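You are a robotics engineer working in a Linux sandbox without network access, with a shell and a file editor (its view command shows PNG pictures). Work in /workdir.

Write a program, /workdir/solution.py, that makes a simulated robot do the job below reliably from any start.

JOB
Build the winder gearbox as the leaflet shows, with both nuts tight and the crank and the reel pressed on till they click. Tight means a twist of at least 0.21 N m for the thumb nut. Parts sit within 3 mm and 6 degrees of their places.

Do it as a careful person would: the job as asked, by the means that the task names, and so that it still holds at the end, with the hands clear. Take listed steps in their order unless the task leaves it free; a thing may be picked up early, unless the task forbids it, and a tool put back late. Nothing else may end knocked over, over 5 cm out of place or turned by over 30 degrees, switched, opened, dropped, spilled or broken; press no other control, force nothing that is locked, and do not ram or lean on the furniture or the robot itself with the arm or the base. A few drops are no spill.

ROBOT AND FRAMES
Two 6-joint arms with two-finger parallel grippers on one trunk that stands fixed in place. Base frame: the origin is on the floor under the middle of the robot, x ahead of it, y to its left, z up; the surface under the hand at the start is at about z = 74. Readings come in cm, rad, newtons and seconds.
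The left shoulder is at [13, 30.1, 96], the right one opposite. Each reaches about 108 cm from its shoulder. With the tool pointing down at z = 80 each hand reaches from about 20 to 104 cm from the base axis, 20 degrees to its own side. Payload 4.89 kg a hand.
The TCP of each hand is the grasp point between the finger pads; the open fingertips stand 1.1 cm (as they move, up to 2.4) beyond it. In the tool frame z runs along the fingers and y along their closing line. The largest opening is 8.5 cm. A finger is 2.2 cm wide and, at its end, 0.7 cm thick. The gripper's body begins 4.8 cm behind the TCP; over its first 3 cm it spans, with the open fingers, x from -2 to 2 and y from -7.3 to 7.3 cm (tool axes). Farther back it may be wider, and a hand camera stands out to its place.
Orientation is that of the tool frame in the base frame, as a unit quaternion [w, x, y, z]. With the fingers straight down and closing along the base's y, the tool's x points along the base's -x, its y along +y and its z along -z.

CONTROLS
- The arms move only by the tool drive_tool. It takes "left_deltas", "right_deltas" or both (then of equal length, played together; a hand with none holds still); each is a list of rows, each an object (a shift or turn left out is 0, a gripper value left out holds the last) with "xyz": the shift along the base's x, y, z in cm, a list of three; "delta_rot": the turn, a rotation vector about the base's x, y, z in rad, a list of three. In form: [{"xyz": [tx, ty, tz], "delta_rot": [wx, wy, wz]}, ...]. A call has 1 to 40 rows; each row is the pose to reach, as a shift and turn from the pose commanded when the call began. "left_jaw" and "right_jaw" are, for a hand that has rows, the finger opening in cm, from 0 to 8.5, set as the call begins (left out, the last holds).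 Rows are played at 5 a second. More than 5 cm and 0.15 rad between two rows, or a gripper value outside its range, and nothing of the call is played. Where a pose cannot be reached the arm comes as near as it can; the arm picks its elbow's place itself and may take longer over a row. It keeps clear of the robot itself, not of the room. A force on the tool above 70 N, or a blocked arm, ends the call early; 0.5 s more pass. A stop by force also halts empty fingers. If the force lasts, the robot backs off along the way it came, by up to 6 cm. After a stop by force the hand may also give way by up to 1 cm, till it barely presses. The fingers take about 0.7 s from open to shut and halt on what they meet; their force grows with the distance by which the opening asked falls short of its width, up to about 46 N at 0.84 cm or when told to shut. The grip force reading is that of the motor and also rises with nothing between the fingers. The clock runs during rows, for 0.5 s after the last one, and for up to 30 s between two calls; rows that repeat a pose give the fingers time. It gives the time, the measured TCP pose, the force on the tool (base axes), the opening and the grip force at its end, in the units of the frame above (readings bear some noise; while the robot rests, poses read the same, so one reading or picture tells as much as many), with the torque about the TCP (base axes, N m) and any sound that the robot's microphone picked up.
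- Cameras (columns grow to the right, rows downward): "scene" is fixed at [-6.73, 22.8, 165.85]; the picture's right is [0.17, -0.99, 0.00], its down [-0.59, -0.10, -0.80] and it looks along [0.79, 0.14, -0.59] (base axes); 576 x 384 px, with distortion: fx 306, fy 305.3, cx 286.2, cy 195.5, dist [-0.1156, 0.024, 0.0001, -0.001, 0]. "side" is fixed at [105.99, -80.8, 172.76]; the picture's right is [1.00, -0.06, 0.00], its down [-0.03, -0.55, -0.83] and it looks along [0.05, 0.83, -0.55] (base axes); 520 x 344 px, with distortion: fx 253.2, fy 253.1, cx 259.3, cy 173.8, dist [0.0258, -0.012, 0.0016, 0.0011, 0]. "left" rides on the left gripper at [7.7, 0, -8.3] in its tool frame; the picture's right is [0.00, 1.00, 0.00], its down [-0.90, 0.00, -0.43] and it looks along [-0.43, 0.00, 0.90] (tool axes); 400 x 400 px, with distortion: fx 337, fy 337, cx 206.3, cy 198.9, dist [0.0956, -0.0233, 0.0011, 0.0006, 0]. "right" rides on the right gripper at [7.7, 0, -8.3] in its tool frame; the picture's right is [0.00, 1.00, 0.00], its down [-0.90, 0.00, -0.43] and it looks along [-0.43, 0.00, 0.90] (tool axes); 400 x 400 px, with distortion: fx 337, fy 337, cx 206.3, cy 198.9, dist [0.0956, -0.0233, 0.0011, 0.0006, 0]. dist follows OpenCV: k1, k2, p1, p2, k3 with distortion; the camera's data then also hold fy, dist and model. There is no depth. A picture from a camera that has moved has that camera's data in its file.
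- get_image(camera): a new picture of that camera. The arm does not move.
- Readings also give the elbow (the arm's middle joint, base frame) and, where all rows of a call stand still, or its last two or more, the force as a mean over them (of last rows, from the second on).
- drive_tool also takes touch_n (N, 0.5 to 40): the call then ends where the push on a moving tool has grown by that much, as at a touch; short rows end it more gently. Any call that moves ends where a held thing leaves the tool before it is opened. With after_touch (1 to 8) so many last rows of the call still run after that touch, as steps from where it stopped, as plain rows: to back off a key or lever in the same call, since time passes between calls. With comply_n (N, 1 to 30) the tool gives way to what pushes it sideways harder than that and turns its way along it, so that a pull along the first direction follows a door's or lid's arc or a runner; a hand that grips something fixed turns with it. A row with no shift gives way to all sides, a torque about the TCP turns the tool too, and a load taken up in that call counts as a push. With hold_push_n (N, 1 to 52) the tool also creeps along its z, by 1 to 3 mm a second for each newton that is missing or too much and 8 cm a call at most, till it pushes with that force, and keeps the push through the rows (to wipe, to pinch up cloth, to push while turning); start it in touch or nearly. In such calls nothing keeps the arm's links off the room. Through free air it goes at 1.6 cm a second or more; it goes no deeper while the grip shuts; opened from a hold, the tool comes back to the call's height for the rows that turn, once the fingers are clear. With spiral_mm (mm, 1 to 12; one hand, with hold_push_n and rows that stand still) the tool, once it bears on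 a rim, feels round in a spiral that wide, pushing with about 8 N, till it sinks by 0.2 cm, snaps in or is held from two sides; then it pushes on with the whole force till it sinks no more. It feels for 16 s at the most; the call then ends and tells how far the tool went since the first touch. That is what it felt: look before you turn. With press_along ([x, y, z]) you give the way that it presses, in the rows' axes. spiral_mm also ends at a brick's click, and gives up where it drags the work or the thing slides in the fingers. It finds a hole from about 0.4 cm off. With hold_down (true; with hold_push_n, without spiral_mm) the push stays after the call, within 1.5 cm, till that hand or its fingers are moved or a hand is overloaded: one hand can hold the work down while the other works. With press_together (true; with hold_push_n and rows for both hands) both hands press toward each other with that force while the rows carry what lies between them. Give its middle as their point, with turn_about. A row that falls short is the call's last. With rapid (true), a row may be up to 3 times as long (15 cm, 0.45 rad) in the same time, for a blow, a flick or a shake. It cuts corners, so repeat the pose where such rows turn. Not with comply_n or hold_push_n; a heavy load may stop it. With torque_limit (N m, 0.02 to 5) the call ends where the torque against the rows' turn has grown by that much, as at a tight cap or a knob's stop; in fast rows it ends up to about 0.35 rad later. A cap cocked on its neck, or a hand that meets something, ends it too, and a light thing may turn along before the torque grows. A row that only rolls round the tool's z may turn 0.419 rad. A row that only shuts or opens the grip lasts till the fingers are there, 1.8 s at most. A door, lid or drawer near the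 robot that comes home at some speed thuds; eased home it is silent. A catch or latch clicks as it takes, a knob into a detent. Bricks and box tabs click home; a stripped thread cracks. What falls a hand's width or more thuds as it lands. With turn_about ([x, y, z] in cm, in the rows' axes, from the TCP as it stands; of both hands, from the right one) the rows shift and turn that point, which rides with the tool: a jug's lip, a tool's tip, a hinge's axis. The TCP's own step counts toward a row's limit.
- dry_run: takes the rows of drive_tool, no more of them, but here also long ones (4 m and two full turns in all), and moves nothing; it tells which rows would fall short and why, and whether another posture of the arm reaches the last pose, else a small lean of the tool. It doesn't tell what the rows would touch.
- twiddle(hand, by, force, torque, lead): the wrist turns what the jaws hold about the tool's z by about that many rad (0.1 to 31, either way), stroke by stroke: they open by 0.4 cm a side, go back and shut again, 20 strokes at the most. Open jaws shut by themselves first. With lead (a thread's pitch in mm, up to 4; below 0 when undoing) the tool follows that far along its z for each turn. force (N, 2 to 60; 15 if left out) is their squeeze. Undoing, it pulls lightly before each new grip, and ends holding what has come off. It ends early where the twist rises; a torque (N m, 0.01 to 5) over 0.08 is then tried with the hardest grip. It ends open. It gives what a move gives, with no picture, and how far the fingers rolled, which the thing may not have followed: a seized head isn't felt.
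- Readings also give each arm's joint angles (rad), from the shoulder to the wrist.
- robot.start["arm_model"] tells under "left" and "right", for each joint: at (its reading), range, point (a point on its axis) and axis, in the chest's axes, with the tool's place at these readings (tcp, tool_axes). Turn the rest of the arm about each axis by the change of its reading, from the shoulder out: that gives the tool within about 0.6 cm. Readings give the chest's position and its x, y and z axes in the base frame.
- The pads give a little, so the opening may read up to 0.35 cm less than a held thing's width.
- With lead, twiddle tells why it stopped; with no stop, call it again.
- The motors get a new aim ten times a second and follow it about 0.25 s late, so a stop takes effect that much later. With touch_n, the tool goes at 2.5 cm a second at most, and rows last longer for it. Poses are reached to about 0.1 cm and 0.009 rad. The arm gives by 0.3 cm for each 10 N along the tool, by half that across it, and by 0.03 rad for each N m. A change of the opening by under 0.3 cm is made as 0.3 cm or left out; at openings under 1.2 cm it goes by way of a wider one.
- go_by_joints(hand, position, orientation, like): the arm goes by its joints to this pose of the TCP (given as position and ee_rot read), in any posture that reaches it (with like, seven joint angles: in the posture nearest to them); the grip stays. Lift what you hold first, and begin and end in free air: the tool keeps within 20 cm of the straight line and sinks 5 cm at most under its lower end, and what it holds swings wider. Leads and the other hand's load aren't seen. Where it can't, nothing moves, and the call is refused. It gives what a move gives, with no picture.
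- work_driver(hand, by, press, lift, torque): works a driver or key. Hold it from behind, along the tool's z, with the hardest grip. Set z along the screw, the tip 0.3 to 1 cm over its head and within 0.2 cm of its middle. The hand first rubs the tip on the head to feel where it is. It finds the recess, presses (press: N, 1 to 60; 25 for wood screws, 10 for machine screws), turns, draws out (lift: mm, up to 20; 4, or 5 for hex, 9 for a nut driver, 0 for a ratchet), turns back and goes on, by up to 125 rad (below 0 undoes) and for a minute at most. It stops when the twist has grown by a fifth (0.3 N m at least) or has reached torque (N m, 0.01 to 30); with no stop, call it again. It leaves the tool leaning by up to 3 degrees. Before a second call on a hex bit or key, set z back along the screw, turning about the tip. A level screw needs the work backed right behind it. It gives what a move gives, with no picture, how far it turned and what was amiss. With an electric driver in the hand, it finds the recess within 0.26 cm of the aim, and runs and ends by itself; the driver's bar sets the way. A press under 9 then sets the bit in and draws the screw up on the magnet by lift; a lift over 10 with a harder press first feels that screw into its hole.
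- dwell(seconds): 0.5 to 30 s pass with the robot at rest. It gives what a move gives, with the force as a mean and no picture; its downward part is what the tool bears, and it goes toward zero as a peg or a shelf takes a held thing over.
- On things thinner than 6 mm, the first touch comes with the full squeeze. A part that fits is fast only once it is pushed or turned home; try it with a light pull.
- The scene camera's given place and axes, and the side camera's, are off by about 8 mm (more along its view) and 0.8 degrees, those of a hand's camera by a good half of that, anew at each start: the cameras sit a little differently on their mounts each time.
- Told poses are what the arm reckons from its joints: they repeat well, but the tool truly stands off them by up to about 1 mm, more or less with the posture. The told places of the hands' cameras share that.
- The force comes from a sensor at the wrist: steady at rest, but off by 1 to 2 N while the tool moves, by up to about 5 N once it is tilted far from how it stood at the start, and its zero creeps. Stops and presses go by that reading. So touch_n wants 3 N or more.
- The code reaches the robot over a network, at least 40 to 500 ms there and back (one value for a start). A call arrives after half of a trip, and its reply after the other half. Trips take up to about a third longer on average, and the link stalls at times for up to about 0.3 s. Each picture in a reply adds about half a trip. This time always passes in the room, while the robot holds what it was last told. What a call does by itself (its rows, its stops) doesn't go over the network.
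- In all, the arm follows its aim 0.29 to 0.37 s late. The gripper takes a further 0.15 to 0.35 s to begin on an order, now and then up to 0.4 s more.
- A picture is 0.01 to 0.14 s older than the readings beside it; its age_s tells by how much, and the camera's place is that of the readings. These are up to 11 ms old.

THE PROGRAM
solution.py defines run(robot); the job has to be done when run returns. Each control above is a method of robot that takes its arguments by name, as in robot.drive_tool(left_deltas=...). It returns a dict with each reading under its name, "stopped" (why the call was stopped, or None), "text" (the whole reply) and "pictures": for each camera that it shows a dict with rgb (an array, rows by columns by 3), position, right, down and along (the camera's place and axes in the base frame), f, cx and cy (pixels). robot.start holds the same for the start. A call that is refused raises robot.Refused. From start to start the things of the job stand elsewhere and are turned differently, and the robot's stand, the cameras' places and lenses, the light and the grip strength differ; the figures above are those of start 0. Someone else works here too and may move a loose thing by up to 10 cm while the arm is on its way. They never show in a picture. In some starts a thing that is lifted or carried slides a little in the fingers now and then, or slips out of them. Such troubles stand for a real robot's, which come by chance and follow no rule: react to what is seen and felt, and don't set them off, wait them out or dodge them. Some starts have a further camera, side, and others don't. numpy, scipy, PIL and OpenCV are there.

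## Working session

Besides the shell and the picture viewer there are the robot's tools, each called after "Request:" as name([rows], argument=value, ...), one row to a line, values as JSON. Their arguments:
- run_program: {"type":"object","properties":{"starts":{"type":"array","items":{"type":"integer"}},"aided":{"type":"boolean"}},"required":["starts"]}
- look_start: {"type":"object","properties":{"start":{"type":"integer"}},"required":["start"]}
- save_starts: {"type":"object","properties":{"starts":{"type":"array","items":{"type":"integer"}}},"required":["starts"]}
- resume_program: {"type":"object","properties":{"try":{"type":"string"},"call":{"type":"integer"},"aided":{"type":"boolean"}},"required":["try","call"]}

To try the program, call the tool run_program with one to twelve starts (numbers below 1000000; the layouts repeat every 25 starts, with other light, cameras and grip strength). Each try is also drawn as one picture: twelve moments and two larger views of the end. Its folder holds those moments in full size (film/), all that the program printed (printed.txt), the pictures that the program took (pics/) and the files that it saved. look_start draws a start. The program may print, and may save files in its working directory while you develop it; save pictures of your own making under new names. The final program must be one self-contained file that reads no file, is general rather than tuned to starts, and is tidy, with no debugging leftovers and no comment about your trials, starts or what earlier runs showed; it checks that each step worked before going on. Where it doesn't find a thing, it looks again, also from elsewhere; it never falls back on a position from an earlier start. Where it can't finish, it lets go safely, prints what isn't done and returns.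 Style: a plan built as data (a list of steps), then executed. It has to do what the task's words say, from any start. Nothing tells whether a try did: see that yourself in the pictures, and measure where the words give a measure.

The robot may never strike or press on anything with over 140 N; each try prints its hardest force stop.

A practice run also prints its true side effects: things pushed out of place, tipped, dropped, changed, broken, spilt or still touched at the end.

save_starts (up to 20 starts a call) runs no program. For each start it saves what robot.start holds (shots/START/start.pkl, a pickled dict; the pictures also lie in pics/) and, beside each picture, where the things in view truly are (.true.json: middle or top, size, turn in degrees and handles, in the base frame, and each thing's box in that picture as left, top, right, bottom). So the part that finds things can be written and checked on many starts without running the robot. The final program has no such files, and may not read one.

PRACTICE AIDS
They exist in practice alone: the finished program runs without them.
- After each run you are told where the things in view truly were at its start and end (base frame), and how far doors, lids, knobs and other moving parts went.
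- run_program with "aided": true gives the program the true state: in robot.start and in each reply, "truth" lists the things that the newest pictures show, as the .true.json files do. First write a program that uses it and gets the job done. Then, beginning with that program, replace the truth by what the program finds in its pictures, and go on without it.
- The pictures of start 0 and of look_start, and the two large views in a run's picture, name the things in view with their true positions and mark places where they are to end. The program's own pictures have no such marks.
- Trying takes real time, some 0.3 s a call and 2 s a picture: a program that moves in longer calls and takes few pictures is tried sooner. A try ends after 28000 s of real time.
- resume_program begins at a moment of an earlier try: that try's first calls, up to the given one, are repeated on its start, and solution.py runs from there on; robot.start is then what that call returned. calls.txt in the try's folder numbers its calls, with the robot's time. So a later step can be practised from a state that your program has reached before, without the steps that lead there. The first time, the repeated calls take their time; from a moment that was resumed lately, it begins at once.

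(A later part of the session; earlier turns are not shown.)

Request:
run_program(starts=[1,2,3,5,8,10,15,18,19,21,22,12], aided=true)

```text
start 1: the program ran to its end; ended at 1191 s after 465 calls; force stops 0; side effects: none; picture: runs/018_start1/film.png
truly, at the start (base frame, cm): crank gear middle [90.3, 62.1, 76.9], turned -117.0 degrees; short spacer middle [48.9, 5.1, 75.5], turned -121.0 degrees; double gear middle [75.9, 48.8, 75.7], turned -26.0 degrees; double gear middle [94.2, 42.6, 76.0], turned 3.0 degrees; reel gear middle [84.9, 55.5, 76.5], turned 117.0 degrees; short spacer middle [52.6, 17.7, 75.5], turned -75.0 degrees; metal pillar middle [43.1, 11.0, 76.5], turned 122.0 degrees; metal pillar middle [56.2, 16.5, 76.5], turned -125.0 degrees; acrylic cover middle [81.0, 20.9, 76.5], turned -135.0 degrees; thumb nut middle [57.3, 25.7, 75.7], turned 29.0 degrees; thumb nut middle [54.6, -0.4, 75.7], turned 141.0 degrees; crank middle [44.2, 17.4, 75.4], turned -147.0 degrees; take-up reel middle [61.7, 1.8, 76.1], turned 138.0 degrees; address label middle [52.5, -10.8, 81.5], turned -135.0 degrees; label feeder middle [55.9, -14.2, 77.7], turned -135.0 degrees; gearbox base middle [72.5, 29.3, 78.6], turned -135.0 degrees
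truly, at the end (base frame, cm): steel axle middle [71.1, 28.0, 78.3], turned -90.0 degrees; steel axle middle [73.8, 30.7, 78.3], turned -90.0 degrees; crank gear middle [76.6, 33.4, 79.5], turned -50.0 degrees; double gear middle [73.8, 30.7, 78.0], turned -6.0 degrees; double gear middle [71.2, 28.0, 79.0], turned 32.0 degrees; reel gear middle [68.5, 25.4, 80.5], turned 157.0 degrees; metal pillar middle [64.6, 21.4, 78.5], turned -160.0 degrees; acrylic cover middle [72.5, 29.4, 80.4], turned -135.0 degrees; thumb nut middle [80.4, 37.3, 81.4], turned 69.0 degrees; thumb nut middle [64.5, 21.5, 81.4], turned -109.0 degrees; crank middle [75.6, 32.4, 82.6], turned -134.0 degrees; take-up reel middle [68.5, 25.4, 82.2], turned -160.0 degrees; gearbox base middle [72.5, 29.4, 78.6], turned -135.0 degrees; gearbox kit board middle [75.3, 26.5, 75.1], turned -135.0 degrees; address label middle [52.5, -10.8, 81.5], turned -135.0 degrees; label feeder middle [55.9, -14.2, 77.7], turned -135.0 degrees
all done 1191

start 2: the program ran to its end; ended at 1318 s after 569 calls; force stops 0; side effects: none; picture: runs/018_start2/film.png
truly, at the start (base frame, cm): steel axle middle [97.2, -44.0, 77.5], turned -180.0 degrees; steel axle middle [93.2, -44.0, 77.5], turned -180.0 degrees; steel axle middle [89.2, -44.0, 77.5], turned -180.0 degrees; crank gear middle [93.4, -18.3, 76.9], turned -54.0 degrees; short spacer middle [55.7, -21.4, 75.5], turned 14.0 degrees; long spacer middle [73.0, -19.7, 75.0], turned 173.0 degrees; double gear middle [84.6, -21.4, 76.0], turned 8.0 degrees; double gear middle [102.6, -20.8, 76.0], turned -86.0 degrees; reel gear middle [104.9, -27.8, 76.5], turned -12.0 degrees; metal pillar middle [38.8, -25.4, 76.5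], turned 35.0 degrees; metal pillar middle [45.6, -38.9, 76.5], turned 60.0 degrees; acrylic cover middle [72.0, -42.5, 76.5], turned -180.0 degrees; thumb nut middle [37.3, -29.9, 75.3], turned 52.0 degrees; thumb nut middle [53.4, -38.8, 75.7], turned -53.0 degrees; crank middle [48.0, -26.8, 75.9], turned 68.0 degrees; take-up reel middle [52.8, -52.8, 75.1], turned 147.0 degrees
truly, at the end (base frame, cm): steel axle middle [70.1, -30.4, 78.3], turned -166.0 degrees; steel axle middle [73.9, -30.5, 78.3], turned -164.0 degrees; crank gear middle [77.7, -30.4, 79.5], turned -59.0 degrees; short spacer middle [70.1, -30.4, 77.5], turned -7.0 degrees; long spacer middle [66.3, -30.5, 78.0], turned 90.0 degrees; double gear middle [73.9, -30.5, 78.0], turned 5.0 degrees; double gear middle [70.1, -30.4, 79.0], turned -96.0 degrees; reel gear middle [66.3, -30.5, 80.5], turned -2.0 degrees; acrylic cover middle [72.0, -30.4, 80.4], turned 180.0 degrees; thumb nut middle [60.8, -30.5, 81.4], turned 29.0 degrees; thumb nut middle [83.2, -30.5, 81.4], turned -52.0 degrees; crank middle [76.3, -30.4, 82.6], turned 180.0 degrees; take-up reel middle [66.3, -30.5, 82.2], turned -152.0 degrees; gearbox base middle [72.0, -30.5, 78.6], turned 180.0 degrees; gearbox kit board middle [72.0, -34.5, 75.1], turned -180.0 degrees; gearbox leaflet middle [70.8, -70.3, 87.3], turned -177.0 degrees
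all done 1318

start 3: the program ran to its end; ended at 1376 s after 598 calls; force stops 0; side effects: none; picture: runs/018_start3/film.png
truly, at the start (base frame, cm): steel axle middle [102.7, 40.4, 77.5], turned -135.0 degrees; steel axle middle [99.8, 37.6, 77.5], turned -135.0 degrees; steel axle middle [97.0, 34.8, 77.5], turned -135.0 degrees; crank gear middle [83.7, 40.7, 77.5], turned -77.0 degrees; double gear middle [90.5, 38.5, 76.0], turned 40.0 degrees; double gear middle [98.0, 53.6, 75.7], turned -42.0 degrees; reel gear middle [85.3, 58.7, 76.2], turned -2.0 degrees; short spacer middle [67.3, 34.4, 75.5], turned 17.0 degrees; metal pillar middle [53.3, 6.6, 76.5], turned 8.0 degrees; metal pillar middle [44.2, 6.1, 74.9], turned 132.0 degrees; acrylic cover middle [81.0, 20.9, 76.5], turned -135.0 degrees; thumb nut middle [59.3, 31.4, 75.2], turned -179.0 degrees; thumb nut middle [72.1, 38.5, 75.7], turned 10.0 degrees; crank middle [53.1, -2.3, 75.0], turned 10.0 degrees; take-up reel middle [70.9, 3.3, 76.1], turned 90.0 degrees; address label middle [52.5, -10.8, 81.5], turned -135.0 degrees
truly, at the end (base frame, cm): steel axle middle [71.1, 28.0, 78.3], turned -91.0 degrees; steel axle middle [73.8, 30.7, 78.3], turned -90.0 degrees; crank gear middle [76.5, 33.4, 79.5], turned -45.0 degrees; double gear middle [73.8, 30.7, 78.0], turned 81.0 degrees; double gear middle [71.2, 28.0, 79.0], turned -49.0 degrees; reel gear middle [68.5, 25.3, 80.5], turned 41.0 degrees; acrylic cover middle [72.5, 29.4, 80.4], turned -135.0 degrees; thumb nut middle [64.6, 21.4, 81.4], turned -141.0 degrees; thumb nut middle [80.4, 37.3, 81.4], turned 88.0 degrees; crank middle [75.6, 32.4, 82.6], turned -135.0 degrees; take-up reel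 middle [68.5, 25.3, 82.2], turned 147.0 degrees; gearbox base middle [72.5, 29.4, 78.6], turned -135.0 degrees; gearbox kit board middle [75.3, 26.5, 75.1], turned -135.0 degrees; address label middle [52.5, -10.8, 81.5], turned -135.0 degrees; gearbox leaflet middle [93.5, 2.9, 87.3], turned -133.0 degrees; label feeder middle [55.9, -14.2, 77.7], turned -135.0 degrees
fit the double gear at x = +1.9 cm: the double gear is no longer where it was
all done 1376

start 5: the program ran to its end; ended at 1248 s after 541 calls; force stops 0; side effects: none; picture: runs/018_start5/film.png
truly, at the start (base frame, cm): steel axle middle [99.8, 37.6, 77.5], turned -135.0 degrees; steel axle middle [97.0, 34.8, 77.5], turned -135.0 degrees; steel axle middle [94.2, 32.0, 77.5], turned -135.0 degrees; crank gear middle [93.2, 59.9, 76.9], turned 3.0 degrees; short spacer middle [54.6, 3.3, 75.5], turned 97.0 degrees; long spacer middle [46.2, 6.4, 75.0], turned 34.0 degrees; double gear middle [72.7, 45.2, 75.7], turned -173.0 degrees; double gear middle [99.8, 48.1, 76.0], turned 124.0 degrees; reel gear middle [80.1, 52.7, 76.3], turned 38.0 degrees; short spacer middle [44.2, 9.8, 75.5], turned -163.0 degrees; metal pillar middle [57.3, 30.2, 75.5], turned 81.0 degrees; metal pillar middle [61.1, 10.3, 76.5], turned 56.0 degrees; acrylic cover middle [81.0, 20.9, 76.5], turned -135.0 degrees; thumb nut middle [47.0, 19.5, 75.0], turned -73.0 degrees; thumb nut middle [52.0, 6.2, 75.7], turned -126.0 degrees; crank middle [56.5, 15.0, 75.9], turned -121.0 degrees
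truly, at the end (base frame, cm): steel axle middle [71.1, 28.0, 78.3], turned -91.0 degrees; steel axle middle [73.9, 30.7, 78.3], turned -89.0 degrees; steel axle middle [76.6, 33.3, 78.3], turned -91.0 degrees; crank gear middle [76.6, 33.3, 79.5], turned 55.0 degrees; short spacer middle [71.1, 28.0, 77.5], turned 171.0 degrees; long spacer middle [68.5, 25.4, 78.0], turned 32.0 degrees; double gear middle [73.9, 30.7, 78.0], turned -141.0 degrees; double gear middle [71.1, 28.0, 79.0], turned 152.0 degrees; reel gear middle [68.5, 25.3, 80.5], turned 58.0 degrees; short spacer middle [73.9, 30.7, 79.5], turned -93.0 degrees; metal pillar middle [80.4, 37.2, 78.5], turned 123.0 degrees; metal pillar middle [64.5, 21.5, 78.5], turned -94.0 degrees; acrylic cover middle [72.5, 29.3, 80.4], turned -135.0 degrees; thumb nut middle [80.5, 37.2, 81.4], turned -12.0 degrees; thumb nut middle [64.5, 21.5, 81.4], turned -68.0 degrees; crank middle [75.6, 32.3, 82.6], turned -135.0 degrees
all done 1248

start 8: the program ran to its end; ended at 1273 s after 490 calls; force stops 0; side effects: none; picture: runs/018_start8/film.png
truly, at the start (base frame, cm): crank gear middle [91.0, 46.3, 77.5], turned 156.0 degrees; short spacer middle [57.3, 0.1, 75.5], turned -128.0 degrees; long spacer middle [67.3, 28.8, 76.0], turned 138.0 degrees; double gear middle [93.3, 36.1, 76.0], turned -135.0 degrees; double gear middle [92.1, 56.7, 75.9], turned -110.0 degrees; reel gear middle [76.2, 38.8, 76.5], turned 57.0 degrees; short spacer middle [54.0, 8.7, 75.5], turned -156.0 degrees; metal pillar middle [47.9, 11.2, 76.5], turned 8.0 degrees; metal pillar middle [57.8, 23.6, 75.5], turned 144.0 degrees; acrylic cover middle [84.5, 17.3, 76.5], turned -135.0 degrees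; thumb nut middle [55.8, 17.2, 75.7], turned 146.0 degrees; thumb nut middle [66.7, 12.4, 75.7], turned 139.0 degrees; crank middle [50.4, 5.5, 75.9], turned 170.0 degrees; take-up reel middle [70.6, -7.5, 75.7], turned 131.0 degrees; address label middle [56.1, -14.4, 81.5], turned -135.0 degrees; label feeder middle [59.5, -17.7, 77.7], turned -135.0 degrees
truly, at the end (base frame, cm): steel axle middle [74.7, 24.5, 78.3], turned -90.0 degrees; steel axle middle [77.4, 27.2, 78.3], turned -89.0 degrees; crank gear middle [80.1, 29.9, 79.5], turned 154.0 degrees; double gear middle [77.4, 27.2, 78.0], turned -65.0 degrees; double gear middle [74.7, 24.5, 79.0], turned -68.0 degrees; reel gear middle [72.0, 21.8, 80.5], turned 96.0 degrees; metal pillar middle [68.1, 17.9, 78.5], turned 67.0 degrees; acrylic cover middle [76.1, 25.8, 80.4], turned -135.0 degrees; thumb nut middle [68.1, 17.9, 81.4], turned -160.0 degrees; thumb nut middle [83.9, 33.7, 81.4], turned 131.0 degrees; crank middle [79.1, 28.9, 82.6], turned -134.0 degrees; take-up reel middle [72.0, 21.8, 82.2], turned -153.0 degrees; gearbox base middle [76.0, 25.8, 78.6], turned -135.0 degrees; gearbox kit board middle [78.9, 23.0, 75.1], turned -135.0 degrees; address label middle [56.1, -14.4, 81.5], turned -135.0 degrees; label feeder middle [59.5, -17.7, 77.7], turned -135.0 degrees
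fit the short spacer at x = +1.9 cm: a move was cut short (stopped in row 3 (left hand): the held thing left the tool)
fit the double gear at x = -1.9 cm: a move was cut short (stopped in row 4 (left hand): the held thing left the tool)
all done 1273

start 10: the program ran to its end; ended at 1366 s after 565 calls; force stops 0; side effects: none; picture: runs/018_start10/film.png
truly, at the start (base frame, cm): steel axle middle [94.2, 32.0, 77.5], turned -135.0 degrees; crank gear middle [89.2, 49.3, 77.5], turned 113.0 degrees; short spacer middle [68.3, 32.8, 75.5], turned -45.0 degrees; long spacer middle [46.2, 5.1, 74.7], turned -45.0 degrees; double gear middle [94.3, 58.1, 75.6], turned 93.0 degrees; double gear middle [100.2, 51.8, 75.6], turned 159.0 degrees; reel gear middle [70.4, 43.8, 76.2], turned 83.0 degrees; short spacer middle [50.9, 20.6, 75.5], turned 35.0 degrees; metal pillar middle [64.5, 10.6, 76.5], turned -67.0 degrees; metal pillar middle [60.6, 27.8, 76.5], turned 34.0 degrees; acrylic cover middle [81.0, 20.9, 76.5], turned -135.0 degrees; thumb nut middle [51.3, 1.5, 75.3], turned -10.0 degrees; thumb nut middle [63.7, 33.7, 75.7], turned 57.0 degrees; crank middle [44.6, 11.5, 75.9], turned -69.0 degrees; take-up reel middle [65.7, -4.2, 75.9], turned 152.0 degrees; address label middle [52.5, -10.8, 81.5], turned -135.0 degrees
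truly, at the end (base frame, cm): steel axle middle [71.1, 28.1, 78.3], turned -90.0 degrees; steel axle middle [73.9, 30.7, 78.3], turned -90.0 degrees; crank gear middle [76.5, 33.4, 79.5], turned 132.0 degrees; double gear middle [71.1, 28.1, 79.0], turned 113.0 degrees; double gear middle [73.9, 30.7, 78.0], turned -155.0 degrees; reel gear middle [68.5, 25.4, 80.5], turned -7.0 degrees; metal pillar middle [64.5, 21.5, 78.5], turned -7.0 degrees; acrylic cover middle [72.5, 29.4, 80.4], turned -135.0 degrees; thumb nut middle [64.5, 21.5, 81.4], turned 58.0 degrees; thumb nut middle [80.4, 37.2, 81.4], turned 76.0 degrees; crank middle [75.5, 32.4, 82.6], turned -135.0 degrees; take-up reel middle [68.5, 25.4, 82.2], turned -132.0 degrees; gearbox base middle [72.5, 29.4, 78.6], turned -135.0 degrees; gearbox kit board middle [75.3, 26.5, 75.1], turned -135.0 degrees; address label middle [52.5, -10.8, 81.5], turned -135.0 degrees; label feeder middle [55.9, -14.2, 77.7], turned -135.0 degrees
fit the long spacer at x = +5.7 cm: a move was cut short (stopped in row 17 (left hand): the held thing left the tool)
fit the long spacer at x = +5.7 cm: the long spacer is no longer where it was
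fit the reel gear at x = +5.7 cm: a move was cut short (stopped in row 3 (left hand): the held thing left the tool)
all done 1366

start 15: the program ran to its end; ended at 1879 s after 806 calls; force stops 0; side effects: none; picture: runs/018_start15/film.png
truly, at the start (base frame, cm): steel axle middle [97.0, 34.8, 77.5], turned -135.0 degrees; steel axle middle [94.2, 32.0, 77.5], turned -135.0 degrees; crank gear middle [98.9, 59.1, 75.2], turned -52.0 degrees; short spacer middle [59.8, 26.2, 75.5], turned 131.0 degrees; long spacer middle [69.2, 34.8, 76.0], turned 164.0 degrees; double gear middle [82.1, 47.4, 76.0], turned 59.0 degrees; double gear middle [91.3, 42.9, 76.0], turned 178.0 degrees; reel gear middle [61.7, 34.7, 76.2], turned 156.0 degrees; short spacer middle [55.4, -0.2, 75.5], turned -134.0 degrees; metal pillar middle [57.1, 5.6, 76.5], turned -19.0 degrees; metal pillar middle [51.4, 24.0, 75.5], turned -86.0 degrees; acrylic cover middle [81.0, 20.9, 76.5], turned -135.0 degrees; thumb nut middle [54.8, 14.9, 75.7], turned -141.0 degrees; thumb nut middle [43.0, 9.7, 75.3], turned 140.0 degrees; crank middle [47.2, 13.0, 75.9], turned -14.0 degrees; take-up reel middle [70.5, -3.6, 75.1], turned -151.0 degrees
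truly, at the end (base frame, cm): steel axle middle [74.2, 30.6, 78.3], turned -90.0 degrees; crank gear middle [76.9, 33.3, 79.5], turned 121.0 degrees; double gear middle [74.2, 30.6, 78.0], turned 76.0 degrees; double gear middle [71.5, 27.9, 79.0], turned -137.0 degrees; reel gear middle [77.5, 16.8, 77.1], turned -134.0 degrees; short spacer middle [74.2, 30.6, 79.5], turned -43.0 degrees; metal pillar middle [64.9, 21.4, 78.5], turned 57.0 degrees; metal pillar middle [80.7, 37.2, 78.5], turned -47.0 degrees; acrylic cover middle [72.9, 29.3, 80.4], turned 45.0 degrees; thumb nut middle [80.8, 37.2, 81.4], turned -93.0 degrees; thumb nut middle [64.9, 21.4, 81.4], turned -141.0 degrees; crank middle [75.9, 32.3, 82.6], turned -135.0 degrees; take-up reel middle [68.5, 25.0, 81.8], turned -77.0 degrees; gearbox base middle [72.8, 29.3, 78.6], turned -135.0 degrees; gearbox kit board middle [75.6, 26.5, 75.1], turned -135.0 degrees; address label middle [52.5, -10.8, 81.5], turned -135.0 degrees
fit the cover at x = +0.0 cm: the cover does not go down onto its seat
press home the reel at x = +5.7 cm: the reel does not click
press home the reel at x = +5.7 cm: the reel does not click
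press home the reel at x = +5.7 cm: the reel does not click
press home the reel at x = +5.7 cm: the reel does not click
press home the reel at x = +5.7 cm: the reel does not click
press home the reel at x = +5.7 cm: the reel does not click
press home the reel at x = +5.7 cm: the reel does not click
press home the reel at x = +5.7 cm: the reel does not click
press home the reel at x = +5.7 cm: the reel does not click
press home the reel at x = +5.7 cm: the reel does not click
FAILED at 19 (PLAN[i],getattr(b,PLAN[i].action),PLAN[i])
                                                          ~~~~~~~~~^^^^^^^^^^^^^^^^^^^^^^^^^^^^^^^^^^^^^^^^^^^
  File "solution.py", line 1703, in persist
    raise Failure("too many attempts have failed")
<run_path>.Failure: too many attempts have failed

start 18: the program ran to its end; ended at 1275 s after 459 calls; force stops 0; side effects: none; picture: runs/018_start18/film.png
truly, at the start (base frame, cm): steel axle middle [94.2, 32.0, 77.5], turned -135.0 degrees; crank gear middle [89.2, 40.1, 77.5], turned 141.0 degrees; short spacer middle [56.9, 13.9, 75.5], turned -50.0 degrees; long spacer middle [51.3, 6.0, 76.0], turned 116.0 degrees; double gear middle [69.1, 39.0, 76.0], turned 51.0 degrees; double gear middle [97.7, 49.7, 76.0], turned 178.0 degrees; reel gear middle [84.8, 52.8, 76.5], turned -46.0 degrees; short spacer middle [81.2, 26.3, 75.5], turned 157.0 degrees; metal pillar middle [61.9, 34.4, 75.5], turned -152.0 degrees; metal pillar middle [62.2, 16.8, 76.5], turned -116.0 degrees; acrylic cover middle [81.0, 20.9, 76.5], turned -135.0 degrees; thumb nut middle [49.4, 23.3, 74.8], turned 22.0 degrees; thumb nut middle [42.4, 9.4, 75.4], turned -44.0 degrees; crank middle [47.2, 17.7, 75.8], turned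 -60.0 degrees; take-up reel middle [81.0, 4.8, 75.1], turned 109.0 degrees; address label middle [52.5, -10.8, 81.5], turned -135.0 degrees
truly, at the end (base frame, cm): steel axle middle [71.1, 28.0, 78.3], turned -90.0 degrees; steel axle middle [73.8, 30.7, 78.3], turned -90.0 degrees; double gear middle [73.8, 30.7, 78.0], turned 55.0 degrees; double gear middle [71.2, 28.0, 79.0], turned -123.0 degrees; reel gear middle [68.5, 25.4, 80.5], turned -23.0 degrees; metal pillar middle [64.6, 21.4, 78.5], turned -111.0 degrees; acrylic cover middle [72.5, 29.4, 80.4], turned -135.0 degrees; thumb nut middle [80.4, 37.3, 81.4], turned 122.0 degrees; thumb nut middle [64.6, 21.4, 81.4], turned 85.0 degrees; crank middle [75.5, 32.4, 82.6], turned -135.0 degrees; take-up reel middle [68.5, 25.4, 82.2], turned -162.0 degrees; gearbox base middle [72.5, 29.4, 78.6], turned -135.0 degrees; gearbox kit board middle [75.3, 26.5, 75.1], turned -135.0 degrees; address label middle [52.5, -10.8, 81.5], turned -135.0 degrees; label feeder middle [55.9, -14.2, 77.7], turned -135.0 degrees; gearbox leaflet middle [102.1, 2.5, 87.3], turned -136.0 degrees
all done 1274

start 19: the program ran to its end; ended at 1302 s after 561 calls; force stops 0; side effects: none; picture: runs/018_start19/film.png
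truly, at the start (base frame, cm): crank gear middle [64.4, 38.5, 76.9], turned -44.0 degrees; short spacer middle [56.2, 7.7, 75.5], turned 177.0 degrees; long spacer middle [54.4, 26.6, 75.0], turned -167.0 degrees; double gear middle [90.8, 47.7, 76.0], turned -139.0 degrees; double gear middle [81.8, 54.2, 75.7], turned 54.0 degrees; reel gear middle [93.0, 63.0, 76.5], turned 143.0 degrees; short spacer middle [58.6, 5.6, 75.5], turned -25.0 degrees; metal pillar middle [67.7, 33.4, 76.5], turned -157.0 degrees; metal pillar middle [54.4, 17.4, 76.5], turned 89.0 degrees; acrylic cover middle [84.5, 24.4, 76.5], turned -135.0 degrees; thumb nut middle [49.4, 8.6, 74.8], turned -170.0 degrees; thumb nut middle [62.0, 29.2, 75.7], turned 139.0 degrees; crank middle [56.5, 22.3, 75.9], turned -122.0 degrees; take-up reel middle [75.0, 0.9, 75.1], turned -5.0 degrees; address label middle [56.1, -7.3, 81.5], turned -135.0 degrees; label feeder middle [59.5, -10.7, 77.7], turned -135.0 degrees
truly, at the end (base frame, cm): steel axle middle [74.7, 31.6, 78.3], turned -89.0 degrees; steel axle middle [77.4, 34.2, 78.3], turned -91.0 degrees; double gear middle [77.4, 34.3, 78.0], turned -128.0 degrees; double gear middle [74.7, 31.6, 79.0], turned 101.0 degrees; reel gear middle [72.1, 28.8, 80.5], turned -180.0 degrees; metal pillar middle [68.1, 25.0, 78.5], turned 102.0 degrees; acrylic cover middle [76.0, 32.9, 80.4], turned -135.0 degrees; thumb nut middle [68.1, 25.0, 81.4], turned -178.0 degrees; thumb nut middle [83.9, 40.8, 81.4], turned 170.0 degrees; crank middle [79.1, 35.9, 82.6], turned -135.0 degrees; take-up reel middle [72.1, 28.8, 82.2], turned 56.0 degrees; gearbox base middle [76.0, 32.9, 78.6], turned -135.0 degrees; gearbox kit board middle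 [78.9, 30.1, 75.1], turned -135.0 degrees; gearbox leaflet middle [108.5, 16.2, 87.3], turned -121.0 degrees; address label middle [56.1, -7.3, 81.5], turned -135.0 degrees; label feeder middle [59.5, -10.7, 77.7], turned -135.0 degrees
fit the long spacer at x = +5.7 cm: the long spacer will not stand upright
all done 1302

start 21: the program ran to its end; ended at 1694 s after 653 calls; force stops 0; side effects: gb tall is still touched; picture: runs/018_start21/film.png
truly, at the start (base frame, cm): steel axle middle [93.5, 45.4, 77.5], turned -135.0 degrees; steel axle middle [90.7, 42.6, 77.5], turned -135.0 degrees; crank gear middle [97.5, 67.0, 75.2], turned -56.0 degrees; long spacer middle [46.3, 33.4, 75.0], turned -119.0 degrees; double gear middle [76.7, 61.4, 76.0], turned -132.0 degrees; double gear middle [89.7, 49.6, 76.0], turned 42.0 degrees; reel gear middle [64.8, 47.6, 76.5], turned 107.0 degrees; short spacer middle [50.6, 17.4, 75.5], turned 89.0 degrees; metal pillar middle [48.8, 8.1, 74.9], turned -46.0 degrees; metal pillar middle [41.8, 16.2, 74.9], turned -45.0 degrees; acrylic cover middle [77.4, 31.5, 76.5], turned -135.0 degrees; thumb nut middle [51.0, 35.6, 75.7], turned 84.0 degrees; thumb nut middle [43.0, 29.6, 75.0], turned -34.0 degrees; crank middle [50.0, 24.7, 75.9], turned 81.0 degrees; take-up reel middle [72.7, 13.6, 75.1], turned 81.0 degrees; address label middle [49.0, -0.2, 81.5], turned -135.0 degrees
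truly, at the end (base frame, cm): steel axle middle [64.2, 35.2, 78.6], turned 69.0 degrees; steel axle middle [66.9, 37.9, 78.5], turned 30.0 degrees; steel axle middle [69.6, 40.6, 78.5], turned -105.0 degrees; crank gear middle [72.3, 43.3, 79.6], turned 72.0 degrees; long spacer middle [65.8, 36.1, 78.3], turned 106.0 degrees; double gear middle [89.7, 49.6, 76.0], turned 42.0 degrees; reel gear middle [64.8, 47.6, 76.5], turned 107.0 degrees; metal pillar middle [48.8, 8.1, 74.9], turned -46.0 degrees; metal pillar middle [41.8, 16.2, 74.9], turned -45.0 degrees; acrylic cover middle [77.4, 31.4, 76.5], turned -135.0 degrees; thumb nut middle [51.0, 35.5, 75.7], turned 83.0 degrees; thumb nut middle [42.9, 29.7, 74.9], turned -34.0 degrees; crank middle [50.0, 24.6, 75.9], turned 81.0 degrees; take-up reel middle [72.7, 13.6, 75.1], turned 81.0 degrees; gearbox base middle [68.2, 39.2, 78.8], turned -135.0 degrees; gearbox kit board middle [71.8, 37.1, 75.1], turned -135.0 degrees
fit the short spacer at x = +1.9 cm: the short spacer does not go down onto its seat
fit the short spacer at x = +1.9 cm: the short spacer does not go down onto its seat
fit the short spacer at x = +1.9 cm: the short spacer does not go down onto its seat
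fit the short spacer at x = +1.9 cm: the short spacer does not go down onto its seat
fit the short spacer at x = +1.9 cm: the short spacer does not go down onto its seat
fit the short spacer at x = +1.9 cm: the short spacer does not go down onto its seat
fit the short spacer at x = +1.9 cm: the short spacer does not go down onto its seat
fit the long spacer at x = +5.7 cm: the long spacer does not go down onto its seat
fit the long spacer at x = +5.7 cm: the long spacer does not go down onto its seat
fit the long spacer at x = +5.7 cm: the long spacer does not go down onto its seat
fit the long spacer at x = +5.7 cm: the long spacer does not go down onto its seat
fit the long spacer at x = +5.7 cm: the long spacer does not go down onto its seat
fit the long spacer at x = +5.7 cm: the long spacer does not go down onto its seat
fit the long spacer at x = +5.7 cm: the long spacer does not go down onto its seat
fit the long spacer at x = +5.7 cm: the long spacer does not go down onto its seat
fit the long spacer at x = +5.7 cm: the long spacer does not go down onto its seat
fit the long spacer at x = +5.7 cm: the long spacer does not go down onto its seat
FAILED at 6 (PLAN[i],getattr(b,PLAN[i].action),PLAN[i])
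                                                          ~~~~~~~~~^^^^^^^^^^^^^^^^^^^^^^^^^^^^^^^^^^^^^^^^^^^
  File "solution.py", line 1703, in persist
    raise Failure("too many attempts have failed")
<run_path>.Failure: too many attempts have failed

start 22: the program ran to its end; ended at 1563 s after 550 calls; force stops 0; side effects: none; picture: runs/018_start22/film.png
truly, at the start (base frame, cm): steel axle middle [102.7, 40.4, 77.5], turned -135.0 degrees; steel axle middle [99.8, 37.6, 77.5], turned -135.0 degrees; steel axle middle [97.0, 34.8, 77.5], turned -135.0 degrees; steel axle middle [94.2, 32.0, 77.5], turned -135.0 degrees; crank gear middle [93.3, 39.8, 77.5], turned 110.0 degrees; long spacer middle [67.8, 15.1, 76.0], turned 121.0 degrees; double gear middle [69.2, 38.6, 76.0], turned 128.0 degrees; double gear middle [97.7, 51.8, 76.0], turned -138.0 degrees; reel gear middle [89.8, 58.8, 76.5], turned -173.0 degrees; short spacer middle [61.2, 28.0, 75.5], turned -28.0 degrees; metal pillar middle [53.4, 28.6, 74.9], turned 44.0 degrees; metal pillar middle [45.6, 20.6, 74.9], turned -138.0 degrees; acrylic cover middle [81.0, 20.9, 76.5], turned -135.0 degrees; thumb nut middle [64.0, 33.3, 75.7], turned 121.0 degrees; thumb nut middle [44.4, 14.6, 75.7], turned 116.0 degrees; crank middle [54.9, 6.8, 75.9], turned 161.0 degrees
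truly, at the end (base frame, cm): steel axle middle [71.2, 28.0, 78.3], turned -89.0 degrees; crank gear middle [93.3, 39.8, 77.5], turned 110.0 degrees; long spacer middle [67.8, 15.1, 76.0], turned 121.0 degrees; double gear middle [69.2, 38.6, 76.0], turned 128.0 degrees; double gear middle [97.7, 51.8, 76.0], turned -138.0 degrees; reel gear middle [89.8, 58.8, 76.5], turned -173.0 degrees; metal pillar middle [53.4, 28.6, 74.9], turned 44.0 degrees; metal pillar middle [45.6, 20.6, 74.9], turned -138.0 degrees; acrylic cover middle [81.0, 20.9, 76.5], turned -135.0 degrees; thumb nut middle [64.0, 33.3, 75.7], turned 121.0 degrees; thumb nut middle [44.4, 14.6, 75.7], turned 116.0 degrees; crank middle [54.9, 6.8, 75.9], turned 161.0 degrees; take-up reel middle [71.7, 0.9, 75.7], turned -15.0 degrees; dice pack middle [110.3, 48.1, 74.9], turned -131.0 degrees; badge tin middle [116.0, 42.4, 74.8], turned -145.0 degrees; lead plug middle [120.2, 61.7, 74.7], turned -135.0 degrees
fit the axle at x = -1.9 cm: a move was cut short (stopped in row 1 (left hand): the held thing left the tool)
fit the axle at x = +5.7 cm: the fingers closed to 0.00 cm, which is not the axle
fit the axle at x = +5.7 cm: the axle is no longer where it was
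fit the axle at x = +5.7 cm: the fingers closed to 0.00 cm, which is not the axle
fit the axle at x = +5.7 cm: the axle is no longer where it was
FAILED at 3 (g.width)*g.tool.R[:,2]
    ~~~~~~~~~~~~^^^^^^
  File "solution.py", line 1490, in pick
    seen, views = self.find(step.kind)
                  ~~~~~~~~~^^^^^^^^^^^
  File "solution.py", line 1468, in find
    raise Failure(f"no {kind.name} is to be seen")
<run_path>.Failure: no axle is to be seen

start 12: the program ran to its end; ended at 1348 s after 539 calls; force stops 0; side effects: none; picture: runs/018_start12/film.png
truly, at the start (base frame, cm): steel axle middle [93.2, -44.0, 77.5], turned -180.0 degrees; steel axle middle [89.2, -44.0, 77.5], turned -180.0 degrees; crank gear middle [89.6, -23.6, 77.5], turned -84.0 degrees; short spacer middle [52.3, -25.4, 75.5], turned 39.0 degrees; long spacer middle [49.6, -32.4, 76.0], turned 61.0 degrees; double gear middle [90.5, -31.6, 76.0], turned -52.0 degrees; double gear middle [76.2, -22.0, 76.0], turned 1.0 degrees; reel gear middle [99.6, -20.8, 76.5], turned -22.0 degrees; short spacer middle [60.3, -38.2, 75.5], turned 19.0 degrees; metal pillar middle [65.7, -23.4, 76.5], turned 107.0 degrees; metal pillar middle [55.2, -17.6, 74.9], turned 0.0 degrees; acrylic cover middle [72.0, -42.5, 76.5], turned -180.0 degrees; thumb nut middle [44.0, -31.3, 75.7], turned 93.0 degrees; thumb nut middle [43.4, -24.7, 75.7], turned 81.0 degrees; crank middle [60.0, -22.5, 75.9], turned 79.0 degrees; take-up reel middle [60.1, -49.5, 75.8], turned -77.0 degrees
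truly, at the end (base frame, cm): steel axle middle [70.1, -30.5, 78.3], turned -165.0 degrees; steel axle middle [73.9, -30.5, 78.3], turned -166.0 degrees; crank gear middle [77.8, -30.5, 79.5], turned -54.0 degrees; double gear middle [70.1, -30.5, 79.0], turned -49.0 degrees; double gear middle [73.9, -30.4, 78.0], turned -14.0 degrees; reel gear middle [66.4, -30.5, 80.5], turned -33.0 degrees; metal pillar middle [83.2, -30.4, 78.5], turned 44.0 degrees; metal pillar middle [60.8, -30.5, 78.5], turned 34.0 degrees; acrylic cover middle [72.0, -30.5, 80.4], turned -180.0 degrees; thumb nut middle [83.2, -30.5, 81.4], turned 89.0 degrees; thumb nut middle [60.8, -30.5, 81.4], turned 72.0 degrees; crank middle [76.4, -30.4, 82.6], turned 179.0 degrees; take-up reel middle [66.4, -30.5, 82.2], turned -66.0 degrees; gearbox base middle [72.0, -30.5, 78.6], turned -180.0 degrees; gearbox kit board middle [72.0, -34.5, 75.1], turned -180.0 degrees; dice pack middle [112.0, -44.0, 74.9], turned -176.0 degrees
all done 1347
```

```bash
cd /workdir; cut -c1-230 runs/018_start22/trace.txt | head -90
```

```text
[28 t52 p13]   survey cpu 41 axle [-17.15  13.5    2.5 ] T0 s1.00; axle [-21.15  13.5    2.5 ] T0 s1.00; axle [-25.15  13.5    2.5 ] T0 s1.00; axle [-29.15  13.5    2.5 ] T0 s1.00; cover [ 0.   11.93  1.5 ] T0 s0.94; short spacer 
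[28 t52 p13] STEP 0 fit the axle at x = -5.7 cm
[34 t94 p14]   picked w0.75 pitch0 rest0 true1 rough0 tip[0.05 0.03 2.72]
[37 t99 p15]   held truth-est [-0.13  0.1  -0.03] T0
[39 t104 p15]   down? h-seat -0.00 xy [0.04 0.03] F[-0.1  0.4  0.6] w0.75 | stopped in row 12 (left hand): the force on the tool changed by 
[43 t109 p16]   left truth-est [-0.02  0.06 -0.05] T0
[43 t109 p16] STEP 1 fit the axle at x = -1.9 cm
[50 t121 p17]   picked w0.75 pitch0 rest0 true1 rough0 tip[-0.04  0.02  2.76]
[51 t122 p17]   ! drive_tool stopped in row 1 (left hand): the held thing left the tool
[51 t122 p17] PRINT fit the axle at x = -1.9 cm: a move was cut short (stopped in row 1 (left hand): the held thing left the tool)
[51 t122 p17]   RECOVER [-21.02  13.38   9.66] F[0.1 0.4 0.1] w0.00 | stopped in row 1 (left hand): the held thing left the tool
[56 t129 p18]   look_round axle [-20.99  13.37   6.96] T0 s0.46 -> axle [-25.15  13.5    2.5 ] T0 s1.00 truth-est [ 0.02  0.13 -0.05] T0; axle [-29.15  13.5    2.5 ] T0 s1.00 truth-est [-0.01  0.21 -0.05] T0
[62 t141 p19]   picked w0.75 pitch10 rest0 true1 rough0 tip[-0.04  0.12  2.73]
[65 t146 p20]   held truth-est [-0.07  0.17 -0.07] T0
[67 t150 p20]   down? h-seat 0.94 xy [ 0.05 -0.03] F[ 0.7 -0.4  0.9] w0.75 | stopped in row 7 (left hand): the force on the tool changed by a
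[68 t152 p20]   ! drive_tool the left tool went since the first touch: [-0.01, 0.02, -0.99] stopped in row 3 (left hand): it sank and bears again, or is held from two sides
[68 t152 p20]   push 15 4 [-1.86 -0.03  0.76] the left tool went since the first touch: [-0.01, 0.02, -0.99] stopped in row 3 (left hand): it sank and bears again, or is held from two sides | after [ 0.2 -0.2  1.3] [-1.51  0.04  5
[68 t152 p20]   down? h-seat -0.04 xy [ 0.04 -0.03] F[ 0.2 -0.2  1.3] w0.75 | the left tool went since the first touch: [-0.01, 0.02, -0.99] s
[72 t157 p21]   left truth-est [-0.    0.05 -0.05] T0
[72 t157 p21] STEP 2 fit the axle at x = +1.9 cm
[79 t170 p22]   picked w0.75 pitch20 rest0 true1 rough0 tip[-0.18  0.17  2.82]
[82 t175 p23]   held truth-est [-0.05  0.11 -0.06] T0
[84 t180 p23]   down? h-seat 0.00 xy [-0.    0.02] F[0.  0.8 0.9] w0.75 | stopped in row 12 (left hand): the force on the tool changed by as 
[88 t184 p24]   left truth-est [-0.06  0.11 -0.05] T0
[88 t184 p24] STEP 3 fit the axle at x = +5.7 cm
[105 t213 p32]   survey cpu 39 cover [-0.01 11.9   1.5 ] T0 s0.94; short spacer [17.83 -8.42  0.5 ] T0 s0.93; short spacer [ 8.91 -7.05  0.5 ] T0 s0.92; long spacer [13.41  6.78  1.  ] T0 s0.92; thumb nut [ 3.23 -8.87  0.75] T0 s0
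[109 t250 p34]   inspect axle [15.75 19.68  1.5 ] T0 s0.61 -> None 
[113 t260 p36]   inspect axle [-39.29  10.94   1.5 ] T0 s0.65 -> None 
[117 t271 p38]   inspect axle [-29.48  -7.95   2.5 ] T0 s0.55 -> None 
[121 t279 p40]   inspect axle [ 14.62 -11.43   1.6 ] T24 s0.53 -> None 
[126 t292 p42]   inspect axle [-37.88  11.6    0.91] T15 s0.48 -> None 
[130 t300 p44]   inspect axle [-38.91   9.26   1.5 ] T0 s0.55 -> None 
[146 t329 p52]   survey cpu 40 short spacer [ 8.92 -7.03  0.5 ] T0 s0.92; double gear [-4.2  -8.95  1.  ] T0 s0.92; thumb nut [ 3.23 -8.83  0.75] T0 s0.91; short spacer [17.82 -8.4   0.5 ] T0 s0.89; thumb nut [30.29 -9.5   0.75] T
[150 t366 p54]   inspect axle [ 16.72 -13.84   1.5 ] T0 s0.63 -> None truth-est [-14.88  13.95   1.75] T0
[155 t376 p56]   inspect axle [-37.07  19.45   1.61] T17 s0.46 -> None 
[171 t408 p64]   survey cpu 36 short spacer [17.82 -8.42  0.5 ] T0 s0.94; short spacer [ 8.89 -7.04  0.5 ] T0 s0.94; reel [20.75 19.5   0.82] T17 s0.93; double gear [-33.67   1.98   1.  ] T0 s0.89; long spacer [13.45  6.79  1.  ] 
[175 t447 p66]   inspect axle [-39.71  11.12   1.6 ] T17 s0.58 -> axle [-38.65  10.22   1.36] T16 s0.56 
[180 t458 p67] PRINT fit the axle at x = +5.7 cm: the fingers closed to 0.00 cm, which is not the axle
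[180 t458 p67]   RECOVER [-37.6    9.21   4.74] F[-0.7 -1.3  0. ] w0.00 | 
[185 t466 p68]   look_round axle [-38.63  10.25   1.45] T16 s0.46 -> axle [-39.68  10.79   1.5 ] T0 s0.66 truth-est [18.51  2.82  0.95] T0
[189 t474 p70]   inspect axle [-39.68  10.79   1.5 ] T0 s0.66 -> None 
[205 t502 p78]   survey cpu 33 cover [-0.03 11.91  1.5 ] T0 s0.94; short spacer [17.83 -8.4   0.5 ] T0 s0.93; short spacer [ 8.89 -7.04  0.5 ] T0 s0.93; long spacer [13.42  6.78  1.  ] T0 s0.91; double gear [-4.22 -8.93  1.  ] T0 
[209 t541 p80]   inspect axle [-39.26  10.95   1.5 ] T0 s0.66 -> None 
[213 t550 p82]   inspect axle [-33.95  11.54   2.43] T14 s0.62 -> None truth-est [12.79  2.08  0.02] T0
[217 t558 p84]   inspect axle [15.74 19.77  1.5 ] T0 s0.61 -> None 
[221 t564 p86]   inspect axle [39.01 16.73  1.62] T17 s0.61 -> None 
[225 t575 p88]   inspect axle [-29.61  -7.92   2.5 ] T0 s0.49 -> None 
[241 t602 p96]   survey cpu 37 short spacer [ 8.93 -7.02  0.5 ] T0 s0.93; double gear [-4.21 -8.92  1.  ] T0 s0.92; thumb nut [ 3.24 -8.81  0.75] T0 s0.90; short spacer [17.84 -8.38  0.5 ] T0 s0.88; thumb nut [30.32 -9.49  0.75] T
[245 t639 p98]   inspect axle [ 16.79 -13.87   1.5 ] T0 s0.64 -> None truth-est [-14.94  13.98   1.75] T0
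[249 t648 p100]   inspect axle [-31.85   3.66   2.61] T14 s0.47 -> None 
[265 t676 p108]   survey cpu 36 reel [20.74 19.45  0.81] T17 s0.94; short spacer [17.82 -8.4   0.5 ] T0 s0.93; short spacer [ 8.86 -7.05  0.5 ] T0 s0.93; double gear [-33.67   2.03   1.  ] T0 s0.89; long spacer [13.44  6.8   1.  ]
[269 t715 p110]   inspect axle [-39.62  11.16   1.61] T18 s0.56 -> None 
[273 t726 p112]   inspect axle [-38.29  10.12   1.5 ] T0 s0.58 -> axle [-38.26  10.23   1.5 ] T0 s0.58 
[276 t740 p113] PRINT fit the axle at x = +5.7 cm: the axle is no longer where it was
[276 t740 p113]   RECOVER [-36.58   8.48   7.53] F[-0.  -0.1 -0.4] w2.60 | 
[282 t753 p114]   look_round axle [-38.26  10.23   1.5 ] T0 s0.46 -> axle [-39.6   10.78   1.5 ] T0 s0.67 truth-est [18.43  2.84  0.95] T0
[286 t761 p116]   inspect axle [-39.6   10.78   1.5 ] T0 s0.67 -> None 
[288 t767 p117]   look_round axle [-39.6   10.78   1.5 ] T0 s0.67 -> axle [-39.79  10.87   1.5 ] T0 s0.66 truth-est [18.63  2.74  0.95] T0; axle [-37.86  11.52   0.95] T21 s0.51 truth-est [16.69  2.09  1.5 ] T0
[304 t794 p125]   survey cpu 33 cover [ 0.01 11.9   1.5 ] T0 s0.93; short spacer [17.83 -8.4   0.5 ] T0 s0.93; short spacer [ 8.91 -7.04  0.5 ] T0 s0.92; double gear [-4.19 -8.93  1.  ] T0 s0.91; long spacer [13.45  6.76  1.  ] T0
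[308 t831 p127]   inspect axle [38.91 16.75  1.63] T16 s0.67 -> None 
[310 t834 p128]   look_round axle [38.91 16.75  1.63] T16 s0.67 -> axle [-39.3  11.    1.5] T0 s0.64 ; axle [-35.36  11.76   1.62] T18 s0.61 ; axle [16.35 18.28  2.59] T1 s0.57 
[314 t846 p130]   inspect axle [-39.3  11.    1.5] T0 s0.64 -> None 
[318 t854 p132]   inspect axle [-35.36  11.76   1.62] T18 s0.61 -> None truth-est [14.2   1.86  0.83] T0
[322 t863 p134]   inspect axle [16.35 18.28  2.59] T1 s0.57 -> None 
[338 t892 p142]   survey cpu 37 double gear [-4.22 -8.92  1.  ] T0 s0.92; thumb nut [ 3.23 -8.81  0.75] T0 s0.91; short spacer [ 8.91 -7.01  0.5 ] T0 s0.91; short spacer [17.84 -8.39  0.5 ] T0 s0.90; thumb nut [30.31 -9.5   0.75] 
[342 t929 p144]   inspect axle [ 16.72 -13.85   1.5 ] T0 s0.62 -> None truth-est [-14.87  13.97   1.75] T0
[347 t939 p146]   inspect axle [-9.92 26.33  1.21] T35 s0.46 -> None 
[363 t968 p154]   survey cpu 37 short spacer [17.82 -8.36  0.5 ] T0 s0.94; reel [20.76 19.48  0.81] T16 s0.94; short spacer [ 8.87 -7.07  0.5 ] T0 s0.93; double gear [-33.66   2.     1.  ] T0 s0.90; long spacer [13.45  6.79  1.  ]
[367 t1007 p156]   inspect axle [-39.62  11.13   1.61] T18 s0.56 -> None 
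[371 t1019 p158]   inspect axle [-38.5   10.07   1.5 ] T0 s0.59 -> axle [-38.29  10.21   1.5 ] T0 s0.58 
[376 t1032 p159] PRINT fit the axle at x = +5.7 cm: the fingers closed to 0.00 cm, which is not the axle
[376 t1032 p159]   RECOVER [-37.37   9.28   4.7 ] F[-0.1 -0.6 -0.1] w0.00 | 
[381 t1039 p160]   look_round axle [-38.43  10.34   1.5 ] T0 s0.46 -> axle [-39.62  10.81   1.5 ] T0 s0.67 truth-est [18.45  2.81  0.95] T0
[385 t1047 p162]   inspect axle [-39.62  10.81   1.5 ] T0 s0.67 -> None 
[387 t1052 p163]   look_round axle [-39.62  10.81   1.5 ] T0 s0.67 -> axle [-39.8   10.93   1.5 ] T0 s0.65 truth-est [18.63  2.69  0.95] T0
[403 t1080 p171]   survey cpu 35 short spacer [ 8.92 -7.06  0.5 ] T0 s0.94; cover [ 0.01 11.87  1.5 ] T0 s0.93; short spacer [17.84 -8.41  0.5 ] T0 s0.92; long spacer [13.42  6.78  1.  ] T0 s0.90; double gear [-4.19 -8.95  1.  ] T
[407 t1117 p173]   inspect axle [38.97 16.73  1.62] T17 s0.64 -> None 
[411 t1125 p175]   inspect axle [15.77 19.61  1.5 ] T0 s0.61 -> None 
[415 t1134 p177]   inspect axle [-36.24  12.9    1.5 ] T0 s0.63 -> None 
[431 t1165 p185]   survey cpu 37 thumb nut [ 3.22 -8.83  0.75] T0 s0.92; double gear [-4.22 -8.93  1.  ] T0 s0.92; short spacer [ 8.91 -7.03  0.5 ] T0 s0.92; short spacer [17.83 -8.4   0.5 ] T0 s0.87; crank [28.4   3.4   0.91] T95
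[435 t1202 p187]   inspect axle [ 16.71 -13.9    1.5 ] T0 s0.60 -> None truth-est [-14.87  14.01   1.75] T0
[451 t1231 p195]   survey cpu 39 short spacer [17.82 -8.4   0.5 ] T0 s0.94; short spacer [ 8.88 -7.03  0.5 ] T0 s0.94; reel [20.73 19.5   0.82] T17 s0.93; double gear [-33.66   2.     1.  ] T0 s0.89; long spacer [13.45  6.78  1.  
[455 t1270 p197]   inspect axle [-39.62  11.14   1.61] T17 s0.58 -> None 
[459 t1279 p199]   inspect axle [-38.45  10.07   1.5 ] T0 s0.59 -> axle [-38.48  10.21   1.5 ] T0 s0.59 
[462 t1295 p200] PRINT fit the axle at x = +5.7 cm: the axle is no longer where it was
[462 t1295 p200]   RECOVER [-36.54   6.65   6.07] F[-0.9 -2.  -0.6] w2.64 | 
[468 t1308 p201]   look_round axle [-38.48  10.21   1.5 ] T0 s0.46 -> axle [-39.68  10.82   1.5 ] T0 s0.67 truth-est [18.51  2.79  0.95] T0
[472 t1316 p203]   inspect axle [-39.68  10.82   1.5 ] T0 s0.67 -> None 
[474 t1322 p204]   look_round axle [-39.68  10.82   1.5 ] T0 s0.67 -> axle [-39.81  10.91   1.5 ] T0 s0.66 truth-est [18.64  2.71  0.95] T0
[490 t1349 p212]   survey cpu 36 cover [ 0.  11.9  1.5] T0 s0.94; short spacer [ 8.9  -7.05  0.5 ] T0 s0.93; short spacer [17.8 -8.4  0.5] T0 s0.93; long spacer [13.41  6.78  1.  ] T0 s0.91; double gear [-4.2  -8.94  1.  ] T0 s0.8
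```

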